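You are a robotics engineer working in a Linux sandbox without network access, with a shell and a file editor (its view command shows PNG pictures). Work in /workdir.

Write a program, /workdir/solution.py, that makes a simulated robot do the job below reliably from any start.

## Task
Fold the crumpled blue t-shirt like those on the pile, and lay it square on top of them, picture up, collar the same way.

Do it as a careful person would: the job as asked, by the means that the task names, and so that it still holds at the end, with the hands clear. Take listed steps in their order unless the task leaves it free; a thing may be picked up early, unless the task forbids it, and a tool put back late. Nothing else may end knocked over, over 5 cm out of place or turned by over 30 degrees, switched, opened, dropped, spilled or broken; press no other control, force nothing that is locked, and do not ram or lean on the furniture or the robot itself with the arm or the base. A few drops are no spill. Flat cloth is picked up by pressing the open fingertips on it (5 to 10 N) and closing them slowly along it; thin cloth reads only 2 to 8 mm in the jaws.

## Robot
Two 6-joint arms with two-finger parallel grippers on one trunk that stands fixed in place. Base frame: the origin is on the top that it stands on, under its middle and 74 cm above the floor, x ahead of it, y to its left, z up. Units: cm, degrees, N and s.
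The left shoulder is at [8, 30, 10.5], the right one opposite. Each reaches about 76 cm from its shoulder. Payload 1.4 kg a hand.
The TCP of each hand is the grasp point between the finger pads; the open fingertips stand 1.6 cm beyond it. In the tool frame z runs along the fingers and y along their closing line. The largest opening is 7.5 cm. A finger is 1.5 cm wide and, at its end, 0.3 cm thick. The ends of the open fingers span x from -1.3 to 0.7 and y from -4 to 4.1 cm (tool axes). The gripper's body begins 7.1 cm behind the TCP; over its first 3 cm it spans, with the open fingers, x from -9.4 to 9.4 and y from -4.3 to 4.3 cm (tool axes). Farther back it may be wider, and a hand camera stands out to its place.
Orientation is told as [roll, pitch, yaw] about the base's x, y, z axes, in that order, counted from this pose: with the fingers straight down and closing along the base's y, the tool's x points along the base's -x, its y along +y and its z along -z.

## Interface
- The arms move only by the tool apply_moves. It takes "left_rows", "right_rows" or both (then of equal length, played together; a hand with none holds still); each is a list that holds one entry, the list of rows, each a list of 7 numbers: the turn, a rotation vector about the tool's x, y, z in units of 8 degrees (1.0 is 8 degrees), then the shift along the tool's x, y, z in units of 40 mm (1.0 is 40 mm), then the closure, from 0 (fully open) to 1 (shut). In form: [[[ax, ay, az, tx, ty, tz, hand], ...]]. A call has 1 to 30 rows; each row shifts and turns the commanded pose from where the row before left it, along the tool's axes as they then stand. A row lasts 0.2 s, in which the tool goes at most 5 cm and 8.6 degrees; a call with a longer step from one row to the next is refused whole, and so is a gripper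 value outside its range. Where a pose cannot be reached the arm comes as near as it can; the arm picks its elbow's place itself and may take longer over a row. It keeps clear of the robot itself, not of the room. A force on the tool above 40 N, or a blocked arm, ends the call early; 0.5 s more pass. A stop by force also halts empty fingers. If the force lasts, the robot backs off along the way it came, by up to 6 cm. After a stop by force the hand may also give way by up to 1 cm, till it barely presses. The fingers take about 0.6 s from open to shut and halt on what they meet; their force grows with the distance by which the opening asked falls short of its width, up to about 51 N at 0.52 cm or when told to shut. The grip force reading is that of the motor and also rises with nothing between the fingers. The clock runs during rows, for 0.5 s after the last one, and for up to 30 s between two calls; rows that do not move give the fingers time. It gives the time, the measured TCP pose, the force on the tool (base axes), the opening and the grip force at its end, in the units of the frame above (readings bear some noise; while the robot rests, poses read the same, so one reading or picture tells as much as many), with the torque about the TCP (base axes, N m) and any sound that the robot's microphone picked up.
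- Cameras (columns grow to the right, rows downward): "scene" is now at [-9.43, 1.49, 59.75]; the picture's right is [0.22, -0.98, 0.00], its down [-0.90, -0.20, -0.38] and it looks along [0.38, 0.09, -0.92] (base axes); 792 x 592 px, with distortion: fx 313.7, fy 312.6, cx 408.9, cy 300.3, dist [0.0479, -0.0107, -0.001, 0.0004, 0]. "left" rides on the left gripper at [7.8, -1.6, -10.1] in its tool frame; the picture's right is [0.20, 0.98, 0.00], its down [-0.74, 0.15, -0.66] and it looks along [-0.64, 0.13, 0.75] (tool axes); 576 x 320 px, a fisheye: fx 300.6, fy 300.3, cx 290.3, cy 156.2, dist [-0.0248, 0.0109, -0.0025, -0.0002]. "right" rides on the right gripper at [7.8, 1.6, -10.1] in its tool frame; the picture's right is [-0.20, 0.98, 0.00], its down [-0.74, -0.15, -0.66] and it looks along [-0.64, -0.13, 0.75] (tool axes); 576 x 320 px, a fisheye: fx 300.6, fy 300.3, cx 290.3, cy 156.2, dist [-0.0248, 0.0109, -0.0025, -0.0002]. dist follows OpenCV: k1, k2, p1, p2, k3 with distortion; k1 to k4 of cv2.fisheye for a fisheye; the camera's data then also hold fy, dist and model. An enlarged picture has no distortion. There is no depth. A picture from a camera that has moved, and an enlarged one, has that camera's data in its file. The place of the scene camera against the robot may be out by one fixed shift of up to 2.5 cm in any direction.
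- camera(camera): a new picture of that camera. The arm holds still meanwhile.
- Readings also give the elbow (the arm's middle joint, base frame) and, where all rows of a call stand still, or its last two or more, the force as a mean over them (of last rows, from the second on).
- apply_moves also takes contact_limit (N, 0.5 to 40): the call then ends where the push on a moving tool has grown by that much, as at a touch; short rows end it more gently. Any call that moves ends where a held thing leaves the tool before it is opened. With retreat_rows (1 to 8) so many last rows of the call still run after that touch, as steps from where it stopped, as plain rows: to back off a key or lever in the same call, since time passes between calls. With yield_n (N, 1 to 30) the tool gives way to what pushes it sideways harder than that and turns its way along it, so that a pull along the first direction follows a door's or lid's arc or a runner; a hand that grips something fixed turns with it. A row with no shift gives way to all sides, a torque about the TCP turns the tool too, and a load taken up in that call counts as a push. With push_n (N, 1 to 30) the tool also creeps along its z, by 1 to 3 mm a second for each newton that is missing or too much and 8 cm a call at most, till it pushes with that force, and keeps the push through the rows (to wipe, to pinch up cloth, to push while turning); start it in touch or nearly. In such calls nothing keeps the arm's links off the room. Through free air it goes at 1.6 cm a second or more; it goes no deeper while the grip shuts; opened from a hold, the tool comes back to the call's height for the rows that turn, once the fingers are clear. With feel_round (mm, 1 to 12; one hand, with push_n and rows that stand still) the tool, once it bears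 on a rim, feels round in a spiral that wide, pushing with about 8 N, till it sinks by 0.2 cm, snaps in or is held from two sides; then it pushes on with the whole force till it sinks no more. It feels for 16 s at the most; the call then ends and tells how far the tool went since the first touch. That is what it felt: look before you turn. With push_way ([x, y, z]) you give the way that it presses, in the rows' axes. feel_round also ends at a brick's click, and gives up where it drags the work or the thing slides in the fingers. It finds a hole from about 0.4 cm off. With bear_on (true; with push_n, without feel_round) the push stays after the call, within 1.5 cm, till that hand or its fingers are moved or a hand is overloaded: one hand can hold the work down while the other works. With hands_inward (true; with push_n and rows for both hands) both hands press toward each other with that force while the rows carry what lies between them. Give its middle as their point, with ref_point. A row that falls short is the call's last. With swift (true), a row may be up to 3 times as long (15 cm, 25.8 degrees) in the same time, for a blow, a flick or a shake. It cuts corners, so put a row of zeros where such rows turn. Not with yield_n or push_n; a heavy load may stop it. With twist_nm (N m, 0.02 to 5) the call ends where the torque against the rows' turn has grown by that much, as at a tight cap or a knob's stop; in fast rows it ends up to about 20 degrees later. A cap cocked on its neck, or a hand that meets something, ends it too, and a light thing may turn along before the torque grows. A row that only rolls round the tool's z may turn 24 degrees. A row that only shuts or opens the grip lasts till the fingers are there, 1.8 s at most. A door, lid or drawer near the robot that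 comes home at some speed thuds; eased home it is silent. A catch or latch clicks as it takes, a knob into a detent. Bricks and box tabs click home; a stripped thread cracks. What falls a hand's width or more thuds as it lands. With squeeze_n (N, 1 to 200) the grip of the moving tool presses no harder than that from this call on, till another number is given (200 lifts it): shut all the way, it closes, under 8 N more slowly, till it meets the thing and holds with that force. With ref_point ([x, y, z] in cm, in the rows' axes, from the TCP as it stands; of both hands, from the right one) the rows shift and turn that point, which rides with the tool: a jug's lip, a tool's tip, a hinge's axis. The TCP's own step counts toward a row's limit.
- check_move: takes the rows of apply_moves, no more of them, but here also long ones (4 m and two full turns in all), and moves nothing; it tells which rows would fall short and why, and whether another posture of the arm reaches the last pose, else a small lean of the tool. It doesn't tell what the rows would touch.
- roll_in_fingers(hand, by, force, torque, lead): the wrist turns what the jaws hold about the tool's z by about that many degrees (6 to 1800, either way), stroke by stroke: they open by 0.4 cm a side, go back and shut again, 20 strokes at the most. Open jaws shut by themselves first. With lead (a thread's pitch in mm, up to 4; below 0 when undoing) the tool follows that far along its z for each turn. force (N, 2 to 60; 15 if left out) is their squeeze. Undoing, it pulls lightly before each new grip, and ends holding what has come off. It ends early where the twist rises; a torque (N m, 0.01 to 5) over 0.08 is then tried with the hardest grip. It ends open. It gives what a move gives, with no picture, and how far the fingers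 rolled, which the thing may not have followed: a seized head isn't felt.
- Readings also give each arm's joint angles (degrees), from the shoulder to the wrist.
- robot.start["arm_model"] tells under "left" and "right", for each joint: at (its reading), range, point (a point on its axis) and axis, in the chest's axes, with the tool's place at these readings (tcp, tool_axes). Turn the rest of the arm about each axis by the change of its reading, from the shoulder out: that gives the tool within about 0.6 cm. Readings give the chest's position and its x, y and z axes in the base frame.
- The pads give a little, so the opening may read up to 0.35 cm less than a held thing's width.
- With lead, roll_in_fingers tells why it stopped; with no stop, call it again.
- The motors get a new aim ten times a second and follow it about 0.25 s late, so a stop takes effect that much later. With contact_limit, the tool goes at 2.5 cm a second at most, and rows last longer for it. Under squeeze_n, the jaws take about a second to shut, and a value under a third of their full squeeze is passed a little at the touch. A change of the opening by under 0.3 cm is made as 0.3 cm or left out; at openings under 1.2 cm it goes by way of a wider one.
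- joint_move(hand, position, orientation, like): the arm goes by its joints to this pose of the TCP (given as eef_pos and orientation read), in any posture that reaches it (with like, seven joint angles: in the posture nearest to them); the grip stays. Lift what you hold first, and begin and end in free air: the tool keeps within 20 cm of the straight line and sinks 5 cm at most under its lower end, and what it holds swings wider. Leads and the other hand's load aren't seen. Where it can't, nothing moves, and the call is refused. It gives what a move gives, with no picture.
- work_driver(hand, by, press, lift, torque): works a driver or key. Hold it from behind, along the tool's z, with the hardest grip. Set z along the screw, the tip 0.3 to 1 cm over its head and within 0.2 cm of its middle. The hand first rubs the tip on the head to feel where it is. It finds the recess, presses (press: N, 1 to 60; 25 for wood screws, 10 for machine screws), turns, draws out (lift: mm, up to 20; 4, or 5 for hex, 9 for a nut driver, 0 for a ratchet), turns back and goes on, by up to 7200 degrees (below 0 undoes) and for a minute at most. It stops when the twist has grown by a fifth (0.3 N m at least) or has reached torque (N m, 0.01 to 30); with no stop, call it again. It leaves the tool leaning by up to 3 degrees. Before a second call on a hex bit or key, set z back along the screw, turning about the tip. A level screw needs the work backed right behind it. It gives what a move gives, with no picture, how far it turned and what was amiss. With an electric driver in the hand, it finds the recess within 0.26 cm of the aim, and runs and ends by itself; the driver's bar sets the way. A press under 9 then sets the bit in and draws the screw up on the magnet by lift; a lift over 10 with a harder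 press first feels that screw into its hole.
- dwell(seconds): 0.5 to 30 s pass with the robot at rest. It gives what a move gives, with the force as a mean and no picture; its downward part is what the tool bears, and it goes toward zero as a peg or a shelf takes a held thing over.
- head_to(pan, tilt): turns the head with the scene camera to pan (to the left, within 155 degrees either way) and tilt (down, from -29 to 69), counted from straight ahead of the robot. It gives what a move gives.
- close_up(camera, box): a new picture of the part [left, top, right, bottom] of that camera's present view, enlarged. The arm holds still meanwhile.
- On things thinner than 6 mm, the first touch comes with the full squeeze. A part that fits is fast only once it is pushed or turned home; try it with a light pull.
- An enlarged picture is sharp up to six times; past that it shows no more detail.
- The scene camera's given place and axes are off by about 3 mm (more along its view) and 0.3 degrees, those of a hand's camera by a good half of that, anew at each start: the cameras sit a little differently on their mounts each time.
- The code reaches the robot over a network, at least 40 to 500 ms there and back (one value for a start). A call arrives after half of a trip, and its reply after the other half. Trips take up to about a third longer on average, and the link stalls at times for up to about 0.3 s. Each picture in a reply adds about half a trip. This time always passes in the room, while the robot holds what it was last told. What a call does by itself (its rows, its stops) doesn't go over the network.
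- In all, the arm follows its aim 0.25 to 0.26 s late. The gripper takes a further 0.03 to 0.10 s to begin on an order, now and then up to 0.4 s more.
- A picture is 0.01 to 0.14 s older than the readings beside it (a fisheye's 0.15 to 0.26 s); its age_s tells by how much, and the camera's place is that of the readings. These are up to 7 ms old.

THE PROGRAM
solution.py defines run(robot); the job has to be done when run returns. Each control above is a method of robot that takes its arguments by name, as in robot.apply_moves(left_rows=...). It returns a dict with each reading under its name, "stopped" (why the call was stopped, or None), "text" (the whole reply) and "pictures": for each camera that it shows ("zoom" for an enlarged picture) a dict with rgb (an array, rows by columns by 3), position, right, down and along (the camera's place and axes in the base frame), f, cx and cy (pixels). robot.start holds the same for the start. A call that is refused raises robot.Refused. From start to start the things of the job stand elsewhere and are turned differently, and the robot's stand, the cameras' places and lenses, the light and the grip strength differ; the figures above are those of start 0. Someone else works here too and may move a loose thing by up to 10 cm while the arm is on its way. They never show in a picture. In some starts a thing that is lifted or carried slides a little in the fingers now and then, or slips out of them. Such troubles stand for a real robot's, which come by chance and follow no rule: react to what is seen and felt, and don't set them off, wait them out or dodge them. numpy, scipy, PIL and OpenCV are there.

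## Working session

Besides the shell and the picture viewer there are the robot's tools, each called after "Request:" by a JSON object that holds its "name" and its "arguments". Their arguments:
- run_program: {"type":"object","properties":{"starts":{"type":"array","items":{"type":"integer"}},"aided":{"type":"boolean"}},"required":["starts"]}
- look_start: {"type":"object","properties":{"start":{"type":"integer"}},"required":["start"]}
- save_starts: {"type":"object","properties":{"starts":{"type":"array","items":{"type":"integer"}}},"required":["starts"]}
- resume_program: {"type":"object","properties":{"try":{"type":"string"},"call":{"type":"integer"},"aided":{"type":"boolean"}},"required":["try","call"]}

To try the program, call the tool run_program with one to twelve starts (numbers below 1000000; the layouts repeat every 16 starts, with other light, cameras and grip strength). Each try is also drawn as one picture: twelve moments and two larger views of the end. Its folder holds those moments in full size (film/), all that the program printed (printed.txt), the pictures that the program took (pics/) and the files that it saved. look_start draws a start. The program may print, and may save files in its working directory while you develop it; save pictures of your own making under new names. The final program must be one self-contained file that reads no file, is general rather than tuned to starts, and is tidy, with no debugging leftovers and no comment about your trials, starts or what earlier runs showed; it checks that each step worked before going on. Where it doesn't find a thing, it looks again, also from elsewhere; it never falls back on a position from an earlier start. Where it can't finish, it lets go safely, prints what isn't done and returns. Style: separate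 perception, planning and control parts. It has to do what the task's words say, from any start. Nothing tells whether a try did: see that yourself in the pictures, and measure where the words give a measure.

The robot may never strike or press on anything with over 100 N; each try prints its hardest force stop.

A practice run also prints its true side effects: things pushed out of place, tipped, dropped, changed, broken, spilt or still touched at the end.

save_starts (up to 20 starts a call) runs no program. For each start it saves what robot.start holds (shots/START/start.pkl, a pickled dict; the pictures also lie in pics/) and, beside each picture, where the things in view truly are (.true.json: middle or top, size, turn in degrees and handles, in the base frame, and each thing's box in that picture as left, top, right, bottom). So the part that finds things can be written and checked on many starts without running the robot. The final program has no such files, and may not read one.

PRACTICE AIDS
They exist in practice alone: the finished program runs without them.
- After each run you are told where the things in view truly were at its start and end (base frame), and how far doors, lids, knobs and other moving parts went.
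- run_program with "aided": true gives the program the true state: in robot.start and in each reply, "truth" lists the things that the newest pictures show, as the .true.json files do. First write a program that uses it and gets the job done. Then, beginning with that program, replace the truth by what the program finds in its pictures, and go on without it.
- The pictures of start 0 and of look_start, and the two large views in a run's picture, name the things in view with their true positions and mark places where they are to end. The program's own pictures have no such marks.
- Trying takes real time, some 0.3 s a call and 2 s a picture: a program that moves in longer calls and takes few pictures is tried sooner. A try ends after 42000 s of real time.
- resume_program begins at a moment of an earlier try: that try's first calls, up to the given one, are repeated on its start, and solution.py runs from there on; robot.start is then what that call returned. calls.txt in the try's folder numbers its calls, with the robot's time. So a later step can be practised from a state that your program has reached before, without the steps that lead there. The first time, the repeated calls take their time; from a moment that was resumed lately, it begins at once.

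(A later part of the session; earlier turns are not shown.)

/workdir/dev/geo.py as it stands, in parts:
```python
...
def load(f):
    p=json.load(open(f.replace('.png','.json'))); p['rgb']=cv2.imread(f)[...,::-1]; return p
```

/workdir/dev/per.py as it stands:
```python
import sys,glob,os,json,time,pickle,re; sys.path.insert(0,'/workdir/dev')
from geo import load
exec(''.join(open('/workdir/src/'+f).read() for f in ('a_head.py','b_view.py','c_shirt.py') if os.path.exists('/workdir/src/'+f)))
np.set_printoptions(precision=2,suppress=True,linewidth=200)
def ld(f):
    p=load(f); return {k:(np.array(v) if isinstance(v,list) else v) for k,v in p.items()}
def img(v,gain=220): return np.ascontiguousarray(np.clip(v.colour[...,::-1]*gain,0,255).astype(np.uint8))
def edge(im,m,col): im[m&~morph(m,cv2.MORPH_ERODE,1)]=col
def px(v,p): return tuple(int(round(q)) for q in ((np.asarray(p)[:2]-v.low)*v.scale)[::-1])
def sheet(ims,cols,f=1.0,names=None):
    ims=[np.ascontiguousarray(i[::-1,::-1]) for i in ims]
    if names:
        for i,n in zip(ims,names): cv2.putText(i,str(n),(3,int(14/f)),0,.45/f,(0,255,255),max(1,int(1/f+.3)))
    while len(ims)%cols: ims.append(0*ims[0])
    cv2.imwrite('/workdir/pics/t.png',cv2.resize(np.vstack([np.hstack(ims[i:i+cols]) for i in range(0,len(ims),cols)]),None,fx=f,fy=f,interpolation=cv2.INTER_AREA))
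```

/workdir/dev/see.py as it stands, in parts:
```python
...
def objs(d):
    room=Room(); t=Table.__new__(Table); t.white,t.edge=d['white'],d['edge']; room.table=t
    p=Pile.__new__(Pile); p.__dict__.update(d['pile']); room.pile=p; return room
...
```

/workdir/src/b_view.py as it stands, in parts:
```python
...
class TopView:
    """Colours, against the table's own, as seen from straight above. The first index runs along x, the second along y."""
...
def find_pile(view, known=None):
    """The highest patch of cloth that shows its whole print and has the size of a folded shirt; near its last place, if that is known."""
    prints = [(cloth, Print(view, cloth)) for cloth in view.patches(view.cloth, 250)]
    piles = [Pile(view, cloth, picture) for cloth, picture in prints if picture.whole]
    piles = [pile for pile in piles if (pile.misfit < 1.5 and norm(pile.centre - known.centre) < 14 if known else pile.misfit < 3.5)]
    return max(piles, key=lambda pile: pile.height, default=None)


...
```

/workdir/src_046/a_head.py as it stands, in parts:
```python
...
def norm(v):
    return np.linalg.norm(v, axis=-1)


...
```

```bash
cd /workdir && python3 dev/pf.py '046*' '041*' '040*' | awk '{printf "%s %s; ", $1,$3}'; python3 - <<'EOF'
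import sys
sys.argv=sys.argv[:1]
src=open('/workdir/dev/see.py').read().split("if __name__")[0]; exec(src)
np.set_printoptions(precision=1,suppress=True,linewidth=220,sign=' ',floatmode='fixed')
E=[]
for f in sorted(glob.glob('/workdir/runs/04[016]_start*/look0[19].pkl')):
    d=pickle.load(open(f,'rb')); room=objs(d); pic,lo,hi=d['pics'][0]
    v=TopView(pic,room.table,lo,hi,5,0.0); p=find_pile(v)
    if p is None: print(f,'none'); continue
    true=min([(42.7,21.7),(46.2,25.2),(53.3,32.3),(70.5,-14.9)],key=lambda c:np.linalg.norm(p.centre-c))
    E.append([*(p.centre-true)@p.axes,p.misfit,p.height])
    if p.misfit>0.7 or abs(p.height-4.2)>.1: print(f,E[-1])
E=np.array(E); print(len(E),E.mean(0),E.std(0),E.max(0),E.min(0))
EOF
```

```text
046_start64 ok; 046_start65 ok; 046_start66 ok; 046_start67 ok; 046_start68 ok; 046_start69 --; 046_start73 --; 046_start76 --; 046_start78 ok; 046_start79 ok; 041_start48 ok; 041_start49 --; 041_start50 ok; 041_start51 ok; 041_start52 ok; 041_start54 ok; 041_start56 ok; 041_start57 --; 041_start58 ok; 041_start61 ok; 040_start32 ok; 040_start33 ok; 040_start34 ok; 040_start35 --; 040_start37 ok; 040_start39 ok; 040_start40 ok; 040_start41 ok; 040_start42 ok; 040_start44 ok; /workdir/runs/040_start41/look01.pkl [np.float64(-20.357126973595623), np.float64(-3.8061274068320157), np.float64(2.9680631428553284), np.float64(6.300000000000001)]
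/workdir/runs/040_start42/look09.pkl [np.float64(-16.470486010808315), np.float64(-26.550076781983662), np.float64(1.329604916744301), np.float64(6.300000000000001)]
/workdir/runs/041_start50/look09.pkl [np.float64(-21.374927595341575), np.float64(-26.489257722800886), np.float64(0.5157238358866523), np.float64(8.4)]
/workdir/runs/041_start52/look09.pkl [np.float64(-1.174917093133431), np.float64(-0.22882441953196242), np.float64(0.36639142105457856), np.float64(8.4)]
/workdir/runs/041_start57/look01.pkl [np.float64(-20.55820388921106), np.float64(-3.1007962641333284), np.float64(3.3239918890555735), np.float64(6.300000000000001)]
/workdir/runs/046_start67/look09.pkl [np.float64(-1.7087423226612732), np.float64(-0.2845295126648734), np.float64(0.6302861906474588), np.float64(8.4)]
/workdir/runs/046_start78/look09.pkl [np.float64(0.5579475587665923), np.float64(-0.5513883184163038), np.float64(1.1530141681081023), np.float64(8.4)]
72 [-1.0 -1.2  0.4  4.5] [ 4.6  4.3  0.5  1.0] [ 0.6  0.0  3.3  8.4] [-21.4 -26.6   0.1   4.2]
```

Request:
{"name": "run_program", "arguments": {"starts": [77,93], "aided": true}}

```text
start 77: the program ran to its end; ended at 186 s after 131 calls; force stops 0; side effects: shirt pile was pushed out of place; picture: runs/047_start77/film.png
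truly, at the start (base frame, cm): blue t-shirt middle [30.7, -16.6, 2.4], its own corners (two of the hem, then the upper outer ends) [[27.7, -16.1, 0.1], [29.3, -18.1, 0.1], [36.2, -16.4, 0.1], [26.1, -23.4, 0.7]], the middle of its top edge [33.1, -11.0, 1.0], 23% lying open; folded blue t-shirt middle [70.5, -14.9, 3.1], turned 1.0 degrees; folded blue t-shirt middle [71.3, -15.0, 1.0], turned -1.0 degrees
truly, at the end (base frame, cm): blue t-shirt middle [30.7, -16.6, 2.4], its own corners (two of the hem, then the upper outer ends) [[27.7, -16.1, 0.1], [29.3, -18.1, 0.1], [36.2, -16.4, 0.1], [26.1, -23.4, 0.7]], the middle of its top edge [33.1, -11.0, 1.0], 23% lying open
Not done: the shirt is not folded and on the pile; the pile was not seen back in its place.

start 93: the program ran to its end; ended at 184 s after 146 calls; force stops 0; side effects: shirt pile was pushed out of place; picture: runs/047_start93/film.png
truly, at the start (base frame, cm): blue t-shirt middle [30.7, -16.6, 2.4], its own corners (two of the hem, then the upper outer ends) [[27.7, -16.1, 0.1], [29.3, -18.1, 0.1], [36.2, -16.4, 0.1], [26.1, -23.4, 0.7]], the middle of its top edge [33.1, -11.0, 1.0], 23% lying open; folded blue t-shirt middle [70.5, -14.9, 3.1], turned 1.0 degrees; folded blue t-shirt middle [71.3, -15.0, 1.0], turned -1.0 degrees
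truly, at the end (base frame, cm): blue t-shirt middle [30.7, -16.6, 2.4], its own corners (two of the hem, then the upper outer ends) [[27.7, -16.1, 0.1], [29.3, -18.1, 0.1], [36.2, -16.4, 0.1], [26.1, -23.4, 0.7]], the middle of its top edge [33.1, -11.0, 1.0], 23% lying open
Not done: the shirt is not folded and on the pile; the pile was not seen back in its place.
```

```bash
cd /workdir; grep -v "^      H" runs/047_start77/log.txt | cut -c1-290 | head -60
```

```text
[park>move] t=2.9 w=2 | l [25.3 34.8 20.4] e[ 0.4  0.2 -0.1] a[14 20  0] F-0.1 w4.0 | r [ 25.9 -29.8  20.5] e[0.4 0.2 0. ] a[ 0 20  0] F0.7 w4.0  PILE []
[do>survey] t=3.9 w=3 | l [25.1 34.8 20.4] e[ 0.2  0.1 -0.1] a[14 20  0] F-1.1 w4.0 | r [ 25.9 -29.8  20.5] e[0.4 0.2 0. ] a[ 0 20  0] F0.9 w4.0  PILE []
[do>survey] t=4.9 w=3 | l [25.1 34.8 20.4] e[ 0.2  0.1 -0.1] a[14 20  0] F0.0 w4.0 | r [ 25.9 -29.9  20.5] e[0.4 0.1 0. ] a[ 0 20  0] F0.5 w4.0  PILE []
   pile [ 69.8 -15. ] 93.42574726213884 4.2 0.12722779606610388
   handy 73.57162306309921 93.09193727713895
   audit trouble 30.6 at row 0 of 8
[park>move] t=10.5 w=11 | l [25.2 30.2 20.2] e[-0.3  0.2 -0.3] a[ 1 21  7] F-1.1 w4.0 | r [ 25.8 -29.9  20.5] e[0.3 0.1 0. ] a[ 0 20  0] F1.2 w4.0  PILE []
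   pile [ 70.1 -15. ] 90.03204830071373 4.2 0.4026398796906918
[slide_once>move] t=18.9 w=20 | l [66.   0.1  0.6] e[0.4 0.1 1. ] a[-24  44  -8] F-0.1 w0.0 | r [ 65.8 -29.9   0.3] e[ 0.1 -0.   0.6] a[25 40 22] F-0.1 w0.0  PILE [([71.3, -15.0, 1.0], -1.0), ([70.5, -14.9, 3.1], 1.0)]
[slide_once>move] t=21.9 w=23 | l [66.  -5.1  0.1] e[0.3 0.9 0.5] a[-19  50 -11] F1.3 w0.0 | r [ 66.3 -26.3   0.3] e[ 0.7 -2.3  0.6] a[25 42 22] F3.6 w0.0  PILE [([71.5, -16.0, 3.1], 0.0), ([72.2, -15.3, 1.0], -4.0)]
[slide_once>move] t=28.4 w=32 | l [37.1 23.7  0.2] e[ 0.3 -0.2  0.1] a[15 40 -8] F-0.6 w0.0 | r [49.   9.9  0.5] e[ 0.7 -0.4  0.8] a[65 40 22] F0.6 w0.0  PILE [([73.9, -9.4, 3.1], -38.0), ([74.0, -9.8, 1.0], -35.0)]
[slide_once>move] t=31.6 w=34 | l [32.2 29.3  9.6] e[-0.1 -0.  -0.5] a[15 40 -8] F-1.1 w0.0 | r [52.6  5.2  8.4] e[-0.2  0.3 -1.3] a[62 45 20] F-1.9 w0.0  PILE [([73.9, -9.4, 3.1], -38.0), ([74.0, -9.8, 1.0], -35.0)]
[park>move] t=36.2 w=37 | l [25.5 30.  20.3] e[ 0.   0.  -0.2] a[ 0 20  0] F-1.9 w4.0 | r [ 25.5 -29.6  20.2] e[-0.   0.4 -0.3] a[ 0 20  0] F-1.2 w4.0  PILE []
   pile [ 72.8 -10. ] 53.227282100853664 4.2 0.08290023424969059
   audit trouble 99.8 at row 30 of 38
   CHECK left hand would fall short: row 21, 22, 23, 24, 25, 26, 27, 28, 29 (row 21: the arm is stretched; short by 0.4 cm and 12.0 degrees; no clear posture reaches the last pose from here; it does with the tool turned by [-9.0, -28.0, -7.0] degrees about the base axes)
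   audit trouble 186.7 at row 29 of 38
   CHECK left hand would fall short: row 19, 20, 21, 22, 23, 24, 25, 26, 27, 28, 29, 30 (row 19: the arm is stretched; short by 0.6 cm and 2.0 degrees; no clear posture reaches the last pose from here; it does with the tool turned by [-8.0, -29.0, -5.0] degrees about the base axes)
   audit trouble 330.0 at row 33 of 42
   CHECK left hand would fall short: row 20, 21, 22, 23, 24, 25, 26, 27, 28, 29, 30 (row 20: the arm is stretched; short by 0.6 cm and 14.0 degrees; no clear posture reaches the last pose from here; it does with the tool turned by [-7.0, -29.0, -2.0] degrees about the base axes)
[slide_once>move] t=48.4 w=52 | l [77.7  5.1  0.4] e[-0.4  0.4 -1.4] a[-69  43  49] F-2.4 w0.0 | r [ 60.3 -19.2   2.9] e[0.1 0.  0.8] a[-12  36  22] F0.7 w0.0  PILE [([73.9, -9.4, 3.1], -38.0), ([74.0, -9.8, 1.0], -35.0)]
   TEXT ['left hand out of reach, approached as far as the arm can: row 27 (row 27: the arm is stretched; short by 0.5 cm and 7.0 degrees)'] [19.5, 84.9, 0.0, 16.6, 16.2, 78.8, -69.1] [7.4, 35.0, 0.0, 86.7, 16.4, 85.1, 28.4]
[slide_once>move] t=49.4 w=53 | l [78.1  5.   2.8] e[-0.   0.3  1.2] a[-63  44  43] F1.5 w0.0 | r [ 60.3 -19.3   2.6] e[ 0.1 -0.   0.7] a[-12  36  22] F0.6 w0.0  PILE [([73.9, -9.4, 3.1], -38.0), ([74.0, -9.8, 1.0], -35.0)]
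   TEXT ['left hand out of reach, approached as far as the arm can: row 1 (row 1: the arm is stretched; short by 0.1 cm and 7.0 degrees)'] [19.6, 82.7, 0.0, 17.6, 15.1, 79.1, -69.0] [7.4, 35.3, 0.0, 86.7, 16.4, 85.1, 28.4]
[slide_once>move] t=50.3 w=53 | l [77.5  5.2 -0.1] e[-0.6  0.5 -1.5] a[-58  45  37] F-2.1 w0.0 | r [ 60.2 -19.3   2. ] e[-0.  -0.1  0.2] a[-12  36  22] F0.5 w0.0  PILE [([73.9, -9.4, 3.1], -38.0), ([74.0, -9.8, 1.0], -35.0)]
   TEXT ['left hand out of reach, approached as far as the arm can: row 1 (row 1: the arm is stretched; short by 0.2 cm and 7.0 degrees)'] [19.6, 84.0, 0.0, 18.7, 15.7, 79.3, -68.6] [7.4, 35.9, 0.0, 86.7, 16.5, 85.1, 28.3]
[slide_once>move] t=51.2 w=54 | l [78.2  5.   4.4] e[0.1 0.3 3.1] a[-52  47  31] F1.9 w0.0 | r [ 60.1 -19.3   2. ] e[-0.1 -0.1  0.4] a[-12  35  22] F0.4 w0.0  PILE [([73.9, -9.4, 3.1], -38.0), ([74.0, -9.8, 1.0], -35.0)]
   TEXT ['left hand out of reach, approached as far as the arm can: row 1 (row 1: the arm is stretched; short by 0.2 cm and 7.0 degrees)'] [19.6, 82.1, 0.0, 16.4, 15.3, 79.6, -67.3] [7.4, 35.9, 0.0, 86.7, 16.5, 85.1, 28.3]
[slide_once>move] t=52.2 w=55 | l [78.4  4.9  5.5] e[0.3 0.2 4.4] a[-47  48  25] F2.6 w0.0 | r [ 60.1 -19.3   1.8] e[-0.1 -0.   0.3] a[-12  35  22] F0.2 w0.0  PILE [([73.9, -9.4, 3.1], -38.0), ([74.0, -9.8, 1.0], -35.0)]
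   TEXT ['left hand out of reach, approached as far as the arm can: row 1 (row 1: the arm is stretched; short by 0.2 cm and 6.0 degrees)'] [19.8, 81.8, 0.0, 15.6, 15.0, 80.0, -66.6] [7.3, 36.2, 0.0, 86.7, 16.5, 84.7, 28.3]
[slide_once>move] t=53.1 w=55 | l [77.8  5.2  3.5] e[-0.3  0.5  2.5] a[-41  49  19] F0.9 w0.0 | r [ 60.1 -19.3   1.5] e[-0.1 -0.1  0.3] a[-12  35  22] F-0.6 w0.0  PILE [([73.9, -9.4, 3.1], -38.0), ([74.0, -9.8, 1.0], -35.0)]
   TEXT ['left hand out of reach, approached as far as the arm can: row 1 (row 1: the arm is stretched; short by 0.3 cm and 4.0 degrees)'] [19.7, 82.2, 0.0, 16.3, 16.7, 80.3, -62.7] [7.3, 36.6, 0.0, 86.5, 16.5, 84.7, 28.1]
[slide_once>move] t=54.4 w=56 | l [76.7  5.2 -0.6] e[-1.4  0.5 -1. ] a[-25  52   1] F-1.3 w0.0 | r [ 60.  -19.2   1.1] e[-0.2  0.1  0.3] a[-12  34  22] F0.5 w0.0  PILE [([73.9, -9.4, 3.1], -38.0), ([74.0, -9.8, 1.0], -35.0)]
   TEXT ['left hand out of reach, approached as far as the arm can: row 3 (row 3: the arm is stretched; short by 0.3 cm and 6.0 degrees)'] [19.4, 85.0, 0.0, 15.3, 17.6, 80.3, -46.1] [7.3, 37.2, 0.0, 86.4, 16.5, 84.2, 28.1]
[slide_once>move] t=57.1 w=59 STOP stopped in row 7 (left hand): the arm was blocked (hand on something outside); the commanded pose is now the measured one | l [79.5  7.6 11.7] e[ 1.4  2.9 12.3] a[  9  59 -36] F-0.4 w0.0 | r [ 60.1 -19.    0.1] e[-0.1  0.2  0.4] a[-12  33  21] F0.0 w0.0  
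   TEXT ['stops so far: 1', 'stopped in row 7 (left hand): the arm was blocked (hand on something outside); the commanded pose is now the measured one'] [13.9, 69.2, 0.0, 47.5, -31.1, 77.7, 3.0] [7.4, 38.8, 0.0, 85.2, 17.2, 84.0, 27.6]
[park>move] t=61.9 w=63 | l [25.6 30.1 20.3] e[ 0.1  0.1 -0.2] a[ 0 20  0] F-0.9 w3.95 | r [ 25.8 -29.9  20.5] e[0.3 0.2 0. ] a[ 0 20  0] F0.0 w3.95  PILE []
   TEXT ['stops so far: 1'] [-0.7, -22.7, 0.0, 100.6, 81.0, 89.3, -0.6] [0.0, -21.4, 0.0, 99.3, 81.8, 89.6, 0.2]
[slide_pile>survey] t=62.8 w=63 | l [25.5 30.  20.4] e[ 0.   0.  -0.1] a[ 0 20  0] F-0.6 w3.95 | r [ 25.8 -29.9  20.5] e[0.3 0.1 0. ] a[ 0 20  0] F0.5 w3.95  PILE []
   TEXT ['stops so far: 1'] [-0.1, -22.0, 0.0, 99.9, 81.9, 89.9, -0.2] [-0.1, -21.4, 0.0, 99.3, 81.8, 89.6, 0.1]
[slide_pile>survey] t=63.7 w=64 | l [25.5 30.  20.4] e[ 0.   0.  -0.1] a[ 0 20  0] F-1.2 w3.95 | r [ 25.8 -29.9  20.5] e[0.3 0.1 0. ] a[ 0 20  0] F0.3 w3.95  PILE []
   TEXT ['stops so far: 1'] [-0.1, -22.0, 0.0, 99.9, 81.9, 89.9, -0.2] [-0.1, -21.4, 0.0, 99.3, 81.8, 89.6, 0.1]
   pile [ 72.8 -10. ] 53.10910142775222 4.2 0.05272399493273343
   audit trouble 102.5 at row 28 of 36
   CHECK left hand would fall short: row 20, 21, 22, 23, 24, 25, 26, 27, 28, 29, 30 (row 20: the arm is stretched; short by 0.2 cm and 6.0 degrees; no clear posture reaches the last pose from here; it does with the tool turned by [-9.0, -28.0, -7.0] degrees about the base axes)
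   audit trouble 190.5 at row 32 of 41
   CHECK left hand would fall short: row 20, 21, 22, 23, 24, 25, 26, 27, 28, 29, 30 (row 20: the arm is stretched; short by 0.6 cm and 3.0 degrees; no clear posture reaches the last pose from here; it does with the tool turned by [-8.0, -29.0, -5.0] degrees about the base axes)
   audit trouble 327.9 at row 33 of 42
   CHECK left hand would fall short: row 20, 21, 22, 23, 24, 25, 26, 27, 28, 29, 30 (row 20: the arm is stretched; short by 1.0 cm and 13.0 degrees; no clear posture reaches the last pose from here; it does with the tool turned by [-6.0, -29.0, -2.0] degrees about the base axes)
[slide_once>move] t=75.3 w=77 | l [78.2  4.8  4.5] e[0.1 0.1 2.7] a[-69  43  50] F1.2 w0.0 | r [ 60.3 -19.3   3. ] e[ 0.1 -0.1  0.9] a[-12  37  22] F0.9 w0.0  PILE [([73.9, -9.4, 3.1], -38.0), ([74.0, -9.8, 1.0], -35.0)]
   TEXT ['left hand out of reach, approached as far as the arm can: row 27 (row 27: the arm is stretched; short by 0.9 cm and 6.0 degrees)', 'stops so far: 1'] [19.6, 82.0, 0.0, 16.6, 15.0, 79.1, -68.3] [7.5, 34.6, 0.0, 87.2, 15.8, 85.5, 28.6]
   audit trouble 9.9 at row 0 of 20
[park>move] t=80.7 w=81 | l [25.8 32.6 18.1] e[ 0.3  2.6 -2.4] a[ 0 20  0] F-0.9 w4.03 | r [ 25.8 -29.8  20.4] e[ 0.3  0.2 -0.1] a[ 0 20  0] F0.5 w4.03  PILE []
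   TEXT ['stops so far: 1'] [-8.0, -27.7, 0.0, 109.9, 73.0, 86.9, -10.5] [0.0, -21.5, 0.0, 99.6, 81.6, 89.5, 0.0]
[slide_pile>survey] t=81.7 w=82 | l [25.5 29.9 20.3] e[-0.  -0.1 -0.2] a[ 0 20  0] F-3.2 w4.03 | r [ 25.8 -29.8  20.4] e[ 0.3  0.2 -0.1] a[ 0 20  0] F0.0 w4.03  PILE []
   TEXT ['stops so far: 1'] [-0.3, -22.2, 0.0, 100.4, 81.6, 89.4, -0.4] [0.0, -21.5, 0.0, 99.6, 81.6, 89.6, 0.1]
[slide_pile>survey] t=82.7 w=83 | l [25.5 29.9 20.3] e[-0.  -0.1 -0.2] a[ 0 20  0] F-2.0 w4.03 | r [ 25.8 -29.8  20.5] e[ 0.3  0.2 -0. ] a[ 0 20  0] F0.9 w4.03  PILE []
   TEXT ['stops so far: 1'] [-0.2, -22.2, 0.0, 100.4, 81.6, 89.4, -0.4] [0.1, -21.6, 0.0, 99.6, 81.6, 89.6, 0.1]
   pile [ 72.8 -10. ] 53.042706069145744 4.2 0.05399991389483507
   audit trouble 101.6 at row 31 of 39
```

View /workdir/runs/047_start77/film.png

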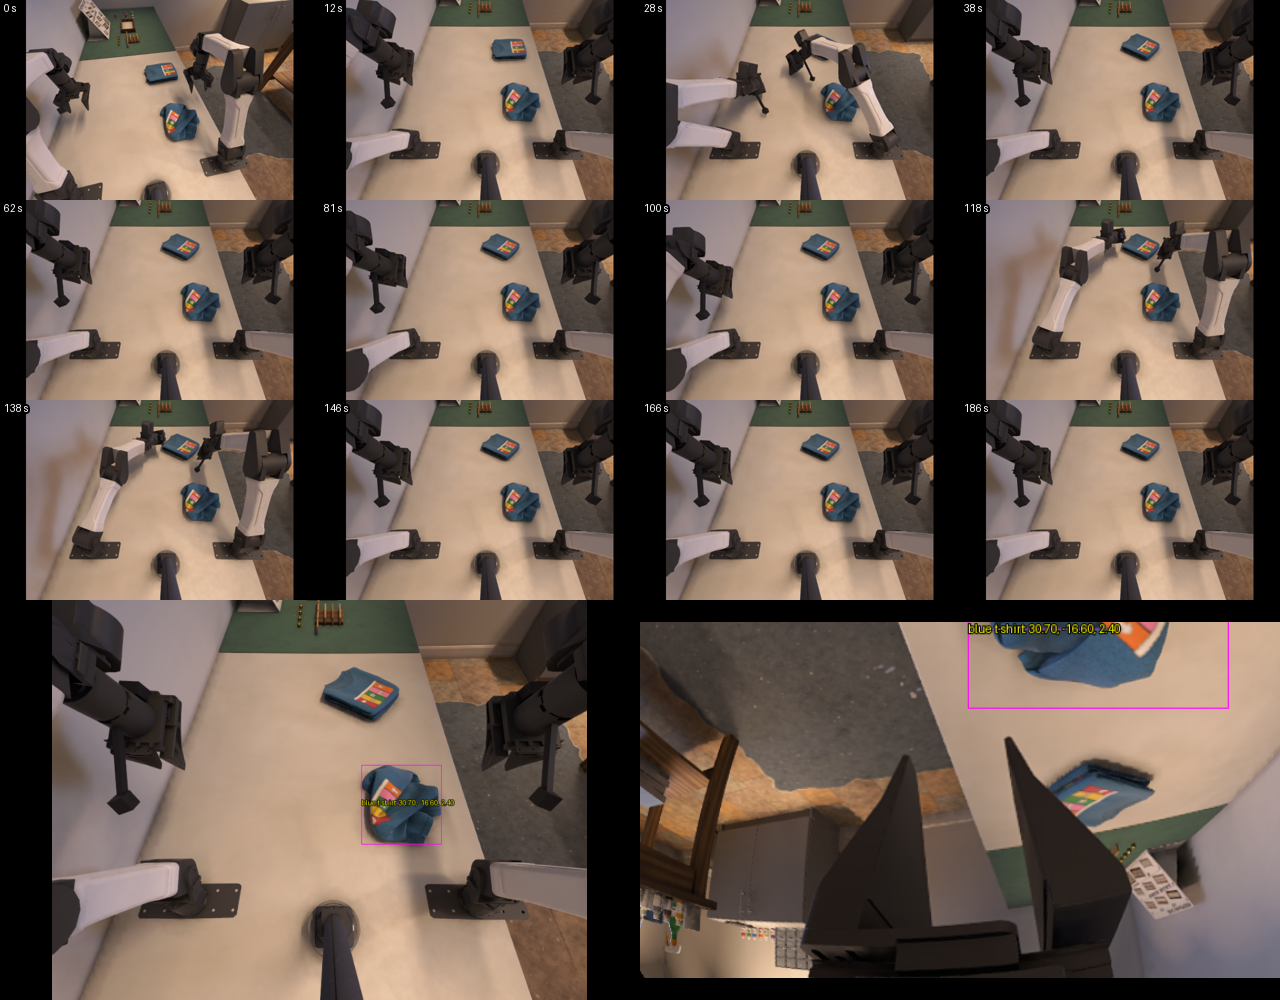

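```bash
cd /workdir; wc -l src/*.py; cat src/a_head.py src/b_view.py
```

```text
   42 src/a_head.py
  201 src/b_view.py
  193 src/c_shirt.py
  181 src/d_motion.py
  273 src/d_steps.py
  277 src/e_control.py
  324 src/g_job.py
 1491 total
import contextlib
import itertools
import re
from collections import namedtuple

import cv2
import numpy as np
from scipy import ndimage, optimize, spatial
from scipy.spatial.transform import Rotation

SIDES = ("left", "right")
OTHER = {"left": "right", "right": "left"}


def unit(degrees):
    a = np.radians(degrees)
    return np.stack([np.cos(a), np.sin(a)], -1)


def heading(v):
    return np.degrees(np.arctan2(v[..., 1], v[..., 0]))


def wrap(degrees, period=360.0):
    return (degrees + period / 2) % period - period / 2


def norm(v):
    return np.linalg.norm(v, axis=-1)


def turn2(degrees):
    c, s = unit(degrees)
    return np.array([[c, -s], [s, c]])


def segment_distance(p, a, b):
    ab = b - a
    t = np.clip(((p - a) * ab).sum(-1) / ((ab * ab).sum(-1) + 1e-9), 0, 1)
    return norm(p - a - t[..., None] * ab)


# ======================================================================
# Perception: pictures, table and pile
# ======================================================================

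PRINT_SIZE = np.array([12.4, 8.3])
PRINT_HUES = ((355, 12), (47, 12), (135, 30), (322, 18), (21, 12))
FOLDED_SIZE = np.array([18.9, 22.9])
FOLDED_HEIGHT = 2.1
ROUNDED_EDGE = 1.3


def project(picture, points):
    offset = points - picture["position"]
    depth = np.maximum(offset @ picture["along"], 1e-3)
    return np.stack([picture["cx"] + picture["f"] * (offset @ picture["right"]) / depth,
                     picture["cy"] + picture["f"] * (offset @ picture["down"]) / depth], -1)


def raised(xy, z):
    return np.concatenate([xy, np.full(np.shape(xy)[:-1] + (1,), z)], -1)


def sample(image, index):
    return ndimage.map_coordinates(image, np.moveaxis(index, -1, 0), order=1, mode="nearest")


def disc(radius):
    return cv2.getStructuringElement(cv2.MORPH_ELLIPSE, (2 * max(1, round(radius)) + 1,) * 2)


def morph(mask, operation, radius):
    return cv2.morphologyEx(mask.astype(np.uint8), operation, disc(radius)) > 0


def blobs(mask, least):
    """The connected parts of a mask that have so many pixels, the largest first."""
    labels, _ = ndimage.label(mask)
    sizes = np.bincount(labels.ravel())
    return [labels == k for k in np.argsort(-sizes) if k and sizes[k] >= least]


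def camera_shift(picture):
    """The error of the camera's given place, from the inner ends of the arms' foot plates."""
    grey = cv2.GaussianBlur(np.log(picture["rgb"].mean(2).astype(np.float32) + 20), (0, 0), 1.2)
    along, across = np.linspace(20.8, 24.5, 6), np.linspace(3.5, 8.5, 12)
    edge = [(2.5, y, 0.0, -1, 0) for y in along] + [(9.5, y, 0.4, 1, 0) for y in along] + [(x, 20.0, 0.0, 0, -1) for x in across]
    edge = np.vstack([edge, np.array(edge) * [1, -1, 1, 1, -1]])
    points, normals = edge[:, :3], raised(edge[:, 3:], 0.0)

    def contrast(shift, reach):
        outer, inner = (sample(grey, project(picture, points + k * reach * normals - shift[..., None, :])[..., ::-1]) for k in (1, -1))
        return np.minimum(outer - inner, 1.0).mean(-1)

    best = np.zeros(3)
    for span, reach in ((3.6, 0.35), (0.6, 0.1)):
        steps = np.linspace(-span, span, 25)
        shifts = best + np.stack(np.meshgrid(steps, steps, steps), -1).reshape(-1, 3)
        best = shifts[contrast(shifts, reach).argmax()]
    return best if contrast(best, 0.3) > 0.4 else None


def rectify(picture, low, high, scale, z):
    """The picture as if taken from straight above the level z: the places of its pixels and their colours."""
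    xy = np.asarray(low, float) + np.moveaxis(np.indices((np.subtract(high, low) * scale).astype(int)), 0, -1) / scale
    pixels = project(picture, raised(xy, z)).astype(np.float32)
    smooth = cv2.GaussianBlur(picture["rgb"].astype(np.float32), (0, 0), 0.7)
    return xy, cv2.remap(smooth, pixels[..., 0], pixels[..., 1], cv2.INTER_LINEAR)


class Table:
    """The colour of the table's top and its free edge."""

    LOW, HIGH = np.array([15.0, -40.0]), np.array([75.0, 38.0])

    def __init__(self, picture):
        xy, rgb = rectify(picture, self.LOW, self.HIGH, 4, 0.0)
        near = norm(xy - [15, 0]) < 22
        light = rgb.sum(-1) >= 0.72 * np.percentile(rgb[near].sum(-1), 95)
        self.white = np.median(rgb[near & light], 0)
        lightness = cv2.GaussianBlur((rgb / self.white).min(-1), (0, 0), 1.0)
        slope = np.stack(np.gradient(np.log(lightness + 0.1)), -1)
        rim = (norm(slope) > 0.03) & (ndimage.maximum_filter(lightness, 7) > 0.55) & (ndimage.minimum_filter(rgb.sum(-1), 9) > 0)
        points, outward, weight = xy[rim], heading(-slope[rim]), np.minimum(norm(slope[rim]), 0.15)

        def longest(facing):
            chosen = np.abs(wrap(outward - facing)) < 12
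            votes, offsets = np.histogram(points[chosen] @ unit(facing), np.arange(5, 90, 0.1), weights=weight[chosen])
            votes = ndimage.gaussian_filter1d(votes.astype(float), 3)
            return votes.max(), facing, offsets[votes.argmax()] + 0.05

        _, facing, offset = max(longest(facing) for facing in np.arange(-180, 180, 0.5))
        self.edge = np.r_[unit(facing), -offset]

    def margin(self, xy):
        """How far inside of the free edge these places are."""
        return -(xy @ self.edge[:2] + self.edge[2])


class TopView:
    """Colours, against the table's own, as seen from straight above. The first index runs along x, the second along y."""

    def __init__(self, picture, table, low, high, scale, z):
        self.low, self.scale, self.z, self.eye = np.array(low, float), scale, z, picture["position"]
        self.xy, rgb = rectify(picture, low, high, scale, z)
        self.colour = (rgb / table.white).astype(np.float32)
        self.hue, self.saturation, self.value = np.moveaxis(cv2.cvtColor(self.colour, cv2.COLOR_RGB2HSV), -1, 0)
        red, green, blue = np.moveaxis(cv2.GaussianBlur(self.colour, (0, 0), 0.08 * scale), -1, 0)
        self.blue = morph((blue > 1.58 * red + 0.005) & (green > 1.22 * red) & (blue > 1.12 * green), cv2.MORPH_OPEN, 0.2 * scale)
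        dyed = (self.saturation > 0.3) & (self.value > 0.25) & ~self.blue & (table.margin(self.xy) > 0.5)
        self.dyed = morph(dyed & (ndimage.distance_transform_edt(~self.blue) < 6 * scale), cv2.MORPH_OPEN, 0.3 * scale)
        bar = morph(self.dyed, cv2.MORPH_DILATE, 2 * scale) & morph(self.blue | self.dyed, cv2.MORPH_CLOSE, 1.2 * scale)
        self.cloth = ndimage.binary_fill_holes(self.blue | self.dyed | bar)

    def at(self, image, xy):
        return sample(image.astype(np.float32), (xy - self.low) * self.scale)

    def on_level(self, xy, z):
        """Where the things that show at xy stand, if they are at the height z."""
        return self.eye[:2] + (xy - self.eye[:2]) * (self.eye[2] - z) / (self.eye[2] - self.z)

    def patches(self, mask, area):
        return blobs(mask, area * self.scale ** 2)


class Print:
    """What shows of the picture on a shirt: five stripes, red at the left as the collar points up."""

    def __init__(self, view, cloth):
        stripes = [cloth & ~view.blue & (view.saturation > 0.25) & (view.value > 0.25) & (np.abs(wrap(view.hue - hue)) < reach)
                   for hue, reach in PRINT_HUES]
        stripes = [morph(stripe, cv2.MORPH_OPEN, 0.2 * view.scale) for stripe in stripes]
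        self.stripes = {k: view.xy[s].mean(0) for k, s in enumerate(stripes) if s.sum() > 1.5 * view.scale ** 2}
        self.up = self.centre = None
        self.whole = False
        if len(self.stripes) < 2:
            return
        self.up = float(heading(np.polyfit(list(self.stripes), np.array(list(self.stripes.values())), 1)[0])) + 90
        patch = blobs(morph(cloth & ~view.blue, cv2.MORPH_OPEN, 0.4 * view.scale), 0)
        if not patch:
            return
        points = view.xy[max(patch, key=lambda part: (part & np.any(stripes, 0)).sum())]
        self.centre, self.area = points.mean(0), len(points) / view.scale ** 2
        self.whole = len(self.stripes) >= 4 and self.area > 0.7 * PRINT_SIZE.prod()
        if self.whole:
            self.up += min(np.arange(-10, 10, 0.25), key=lambda a: self.extent(points, self.up + a).prod())
        self.size = self.extent(points, self.up)

    @staticmethod
    def extent(points, up):
        return np.ptp(np.percentile(points @ turn2(up - 90), [2, 98], axis=0), axis=0) / 0.96


class Pile:
    """The stack of folded shirts: the middle of its top, its height, and the heading of its collar.

    Its height is the one at which its outline best fits the size of a folded shirt."""

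    def __init__(self, view, cloth, picture):
        self.up, self.axes, fits = picture.up, turn2(picture.up - 90), []
        for height in FOLDED_HEIGHT * np.arange(1, 7):
            foot, top = (np.percentile(view.on_level(view.xy[cloth], z) @ self.axes, [0.3, 99.7], axis=0) for z in (0.5, height - 0.7))
            low, high = np.maximum(foot[0], top[0]), np.minimum(foot[1], top[1])
            fits.append((norm(high - low + 2 * ROUNDED_EDGE - FOLDED_SIZE), height, *(low + high) / 2))
        self.misfit, self.height, across, along = min(fits)
        self.print_centre = view.on_level(picture.centre, self.height)
        self.centre = self.axes @ [(across + self.print_centre @ self.axes[:, 0]) / 2, along]
        self.shadow = spatial.ConvexHull(view.on_level(view.xy[cloth], 0.0)).equations

    def distance(self, xy):
        """How far outside of the pile's foot these places are."""
        beyond = np.abs((xy - self.centre) @ self.axes) - FOLDED_SIZE / 2
        return norm(np.maximum(beyond, 0)) + np.minimum(beyond.max(-1), 0)

    def hides(self, xy, reach):
        """Whether the pile shows at these places of the table's top, or within reach of them."""
        return (xy @ self.shadow[:, :2].T + self.shadow[:, 2]).max(-1) < reach


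def find_pile(view, known=None):
    """The highest patch of cloth that shows its whole print and has the size of a folded shirt; near its last place, if that is known."""
    prints = [(cloth, Print(view, cloth)) for cloth in view.patches(view.cloth, 250)]
    piles = [Pile(view, cloth, picture) for cloth, picture in prints if picture.whole]
    piles = [pile for pile in piles if (pile.misfit < 1.5 and norm(pile.centre - known.centre) < 14 if known else pile.misfit < 3.5)]
    return max(piles, key=lambda pile: pile.height, default=None)


class Room:
    """What the arms have to keep clear of. A wall is reckoned with behind the table."""

    TABLE_DEPTH = 75.0

    def __init__(self):
        self.table = self.pile = None

    def floor(self, xy):
        if self.pile is None:
            return np.zeros(np.shape(xy)[:-1])
        return self.pile.height * np.clip(1 - self.pile.distance(xy) / 1.5, 0, 1)

    def wall_distance(self, xy):
        return self.TABLE_DEPTH - (self.table.margin(xy) if self.table else 0 * xy[..., 0])
```

```bash
cd /workdir; cat src/c_shirt.py
```

```text
# ======================================================================
# Perception: the shirt
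# ======================================================================

# The flat shirt, measured from the middle of its print: across (toward the orange stripe) and toward the collar.
HALF_WIDTH = 16.0
SIDE_EDGE = 15.0
HEM_LEVEL = -26.0
NECK_HALF = 4.9
NECK_LEVEL = 16.9
WAIST_LEVEL = -5.6
HEM_INSET = 2.7

# By so much the height of a folded shirt makes its far side look farther out.
PARALLAX = 1.5

Strip = namedtuple("Strip", "waist up width length")
Packet = namedtuple("Packet", "centre up size outline")


class Outline:
    """The closed edge of a patch of cloth, counter-clockwise in even steps, with its corners and stitched stretches."""

    STEP = 0.25

    def __init__(self, view, cloth):
        contour = max(cv2.findContours(cloth.astype(np.uint8), cv2.RETR_EXTERNAL, cv2.CHAIN_APPROX_NONE)[0], key=len)
        raw = ndimage.gaussian_filter1d(view.low + contour[:, 0, ::-1] / view.scale, 1.5, axis=0, mode="wrap")
        if cv2.contourArea(raw.astype(np.float32), oriented=True) < 0:
            raw = raw[::-1]
        length = np.r_[0, np.cumsum(norm(np.diff(raw, axis=0)))]
        self.points = np.stack([np.interp(np.arange(0, length[-1], self.STEP), length, column) for column in raw.T], 1)
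        self.inward = unit(heading(self.ahead(0.75) - self.ahead(-0.75)) + 90)
        self.stitch = self.stitching(view)

    def ahead(self, distance):
        return np.roll(self.points, -round(distance / self.STEP), 0)

    def bend(self, reach):
        """By how many degrees the edge turns at each point, between the points so far before and after it."""
        return wrap(heading(self.ahead(reach) - self.points) - heading(self.points - self.ahead(-reach)))

    def stitching(self, view):
        """How much darker a thin line is, that runs beside the edge as the seam of a hem does."""
        depths = np.arange(0.5, 2.5, 0.1)
        shade = np.log(view.at(view.colour[..., 1:].mean(-1), self.points[:, None] + depths[:, None] * self.inward[:, None]) + 0.02)
        shade = ndimage.gaussian_filter(shade, (2.0, 0.7), mode=("wrap", "nearest"))
        line = np.minimum(shade[:, :-8], shade[:, 8:]) - shade[:, 4:-4]
        return ndimage.gaussian_filter1d(np.clip(line.max(1), 0, 0.12), 4, mode="wrap")

    def corners(self):
        bend = self.bend(2.0)
        return np.nonzero((bend > 40) & (bend == ndimage.maximum_filter1d(bend, 13, mode="wrap")))[0]


class Sight:
    """The shirt as it lies on the table."""

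    def __init__(self, view, cloth, room):
        self.view, self.cloth, self.outline, self.print = view, cloth, Outline(view, cloth), Print(view, cloth)
        points = self.outline.points
        self.free = (room.table.margin(points) > 1.0) & ~room.pile.hides(points, 1.6)
        self.area, self.centre = cloth.sum() / view.scale ** 2, view.xy[cloth].mean(0)

    def inside(self, index, depth):
        """The place on the cloth that lies so deep behind this point of the outline."""
        near = self.view.xy[self.cloth & (norm(self.view.xy - self.outline.points[index]) < depth + 1.5)]
        way = near.mean(0) - self.outline.points[index]
        return self.outline.points[index] + depth * way / norm(way)

    def hem(self, whole=True):
        """The right and left end of a straight, stitched edge on the far side. A whole hem shows both of its square corners."""
        outline, found = self.outline, []
        for first, last in itertools.permutations(outline.corners(), 2):
            stretch = (first + np.arange((last - first) % len(outline.points) + 1)) % len(outline.points)
            ends = outline.points[[first, last]]
            chord, inward = norm(ends[1] - ends[0]), heading(ends[1] - ends[0]) + 90
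            bow = np.abs((outline.points[stretch] - ends[0]) @ unit(inward)).max()
            if not (24 < chord < 33.5 and len(stretch) * outline.STEP < 1.055 * chord and bow < 2.6 and abs(wrap(inward - 180)) < 25):
                continue
            flanks = heading(np.array([outline.ahead(-3.5)[first], outline.ahead(3.5)[last]]) - ends)
            square = chord > 27.5 and np.abs(wrap(flanks - inward)).max() < 30 and self.free[stretch].all()
            if (square or not whole) and np.minimum(outline.stitch[stretch] / 0.035, 1).mean() > 0.25:
                found.append((chord, ends))
        return max(found, key=lambda edge: edge[0])[1] if found else None


class Figure:
    """A shirt that lies face up, measured in the frame of its print: across (toward the orange stripe) and toward the collar."""

    def __init__(self, sight):
        self.sight, self.origin, self.up = sight, sight.print.centre, sight.print.up
        self.near = self.far = None
        folds = [self.edge(facing, across, (HEM_LEVEL + 2, 10)) for facing, across in ((180, (-12.5, -6)), (0, (6, 12.5)))]
        folds = [fold for fold in itertools.takewhile(lambda fold: len(fold) > 90, folds)]
        if folds:
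            self.up -= np.degrees(np.arctan(np.mean([np.polyfit(fold[:, 1], fold[:, 0], 1)[0] for fold in folds])))
            self.near = np.median(self.edge(180, (-13.5, -5), (HEM_LEVEL + 2, 10))[:, 0])
        if len(folds) == 2:
            self.far = np.median(self.edge(0, (5, 13.5), (HEM_LEVEL + 2, 10))[:, 0])

    def points(self):
        return (self.sight.outline.points - self.origin) @ turn2(self.up - 90)

    def place(self, across, along):
        return self.origin + turn2(self.up - 90) @ [across, along]

    def edge(self, facing, across, along):
        """The free points of the outline in a window that face this way (0: to the orange side)."""
        points, outward = self.points(), heading(-self.sight.outline.inward) - self.up + 90
        inside = ((points > [across[0], along[0]]) & (points < [across[1], along[1]])).all(1)
        return points[inside & self.sight.free & (np.abs(wrap(outward - facing)) < 50)]

    def neck(self, sign):
        """The sharp corner at one side of the collar (sign 1: the orange side), or where the print says it should be."""
        points, expected = self.points(), np.array([sign * NECK_HALF, NECK_LEVEL])
        away = np.abs(points - expected)
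        merit = np.where(self.sight.free & (away[:, 0] < 4.5), self.sight.outline.bend(1.25) - away @ [3, 12], 0)
        return points[merit.argmax()] if merit.max() > 12 else expected

    def line(self, sign, low, high):
        """The ends of the fold line at the hem and at the shoulder, so far from the cloth's middle; None if it lies badly."""
        side = self.edge(90 - 90 * sign, sorted([sign * 10.5, sign * 20]), (HEM_LEVEL + 2, -2))
        if len(side) < 20:
            return None
        side = side[side[:, 1] < side[:, 1].min() + 10]
        across = sign * (np.percentile(sign * side[:, 0], 75) - SIDE_EDGE + low)
        hem = self.edge(-90, (across - 5, across + 3), (HEM_LEVEL - 3, HEM_LEVEL + 3))
        if len(hem) < 8:
            return None
        shoulder = self.neck(sign) + [sign * (high - NECK_HALF), -3.0 - 0.35 * (high - NECK_HALF)]
        return self.place(across, np.median(hem[:, 1]) + HEM_INSET), self.place(*shoulder)

    def fold_line(self):
        """The line along which the next side is to be folded under: first the red one, then the orange one."""
        if self.near is None:
            return self.line(-1, 6.9, 7.4)
        return self.line(1, 7.3, 8.0) if self.far is None and self.points()[:, 0].min() > self.near - 3.5 else None

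    def strip(self, width):
        """The waist, heading and width of a shirt whose sides are both neatly folded under; else None."""
        if self.far is None:
            return None
        points, middle = self.points(), (self.near + self.far) / 2
        hem, neck = np.median(points[(points[:, 1] < -15) & (np.abs(points[:, 0] - middle) < 6), 1]), points[:, 1].max()
        sticking_out = max(points[:, 0].max() - self.far, self.near - points[:, 0].min(), hem - points[:, 1].min())
        log("   strip", np.array([self.near, self.far, hem, neck, sticking_out]))  # DEV
        if abs(self.far - self.near - width) > 2.5 or abs(middle) > 2 or sticking_out > 2 or abs(neck - hem - NECK_LEVEL + HEM_LEVEL) > 3:
            return None
        return Strip(self.place(middle, (neck + hem) / 2 - 0.1), self.up, self.far - self.near, neck - hem)

    def packet(self):
        """The middle, heading, size and outline of a shirt that is neatly folded to the size of those on the pile; else None."""
        near, far = (self.edge(facing, across, (WAIST_LEVEL + 1, 11)) for facing, across in ((180, (-12.5, -5)), (0, (5, 13))))
        fold = self.edge(-90, (-6, 6), (WAIST_LEVEL - 4, WAIST_LEVEL + 4))
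        if min(len(near), len(far), len(fold)) < 30:
            return None
        askew = np.arctan(np.mean([np.polyfit(side[:, 1], side[:, 0], 1)[0] for side in (near, far)]))
        self.up -= np.degrees(askew)
        near, far, fold = (points @ turn2(np.degrees(askew)).T for points in (near, far, fold))
        points = self.points()
        low, high = np.array([np.median(near[:, 0]), np.median(fold[:, 1])]), np.array([np.median(far[:, 0]), points[:, 1].max()])
        sticking_out = np.r_[low - points.min(0), points.max(0) - high].max()
        log("   packet", low, high, sticking_out, np.ptp(points[:, 0]), self.up)  # DEV
        high[0] -= PARALLAX
        if np.abs(high - low - FOLDED_SIZE).max() > 2.5 or sticking_out > 2.5 or np.ptp(points[:, 0]) - PARALLAX > FOLDED_SIZE[0] + 3:
            return None
        return Packet(self.place(*(low + high) / 2), self.up, high - low, points - (low + high) / 2)


class Stacked:
    """The shirt on the pile: where its print lies against that of the pile, and how far any cloth stands out beyond the pile."""

    def __init__(self, view, pile):
        cloth = min(view.patches(view.cloth, 100), key=lambda patch: norm(view.xy[patch] - pile.centre).min(), default=view.cloth)
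        self.print = Print(view, cloth)
        levels = np.linspace(0, view.z + 1, 9)
        self.overhang = np.min([pile.distance(view.on_level(view.xy[cloth], z)) for z in levels], 0).max(initial=0)
        if self.print.whole:
            self.turn = wrap(self.print.up - pile.up)
            self.offset = (self.print.centre - pile.print_centre) @ pile.axes

    def fault(self, margin):
        """What is amiss, in words, if the shirt is to lie within this share of the limits; None if it lies well."""
        if not self.print.whole:
            return "its picture does not show whole"
        if abs(self.turn) > 9 * margin:
            return "it lies askew"
        if max(self.overhang, *np.abs(self.offset)) > 2.5 * margin:
            return "it is not flush with the pile's edges"
        if np.abs(self.print.size - PRINT_SIZE).max() > 1.4 * margin:
            return "its top is not smooth"
        return None
```

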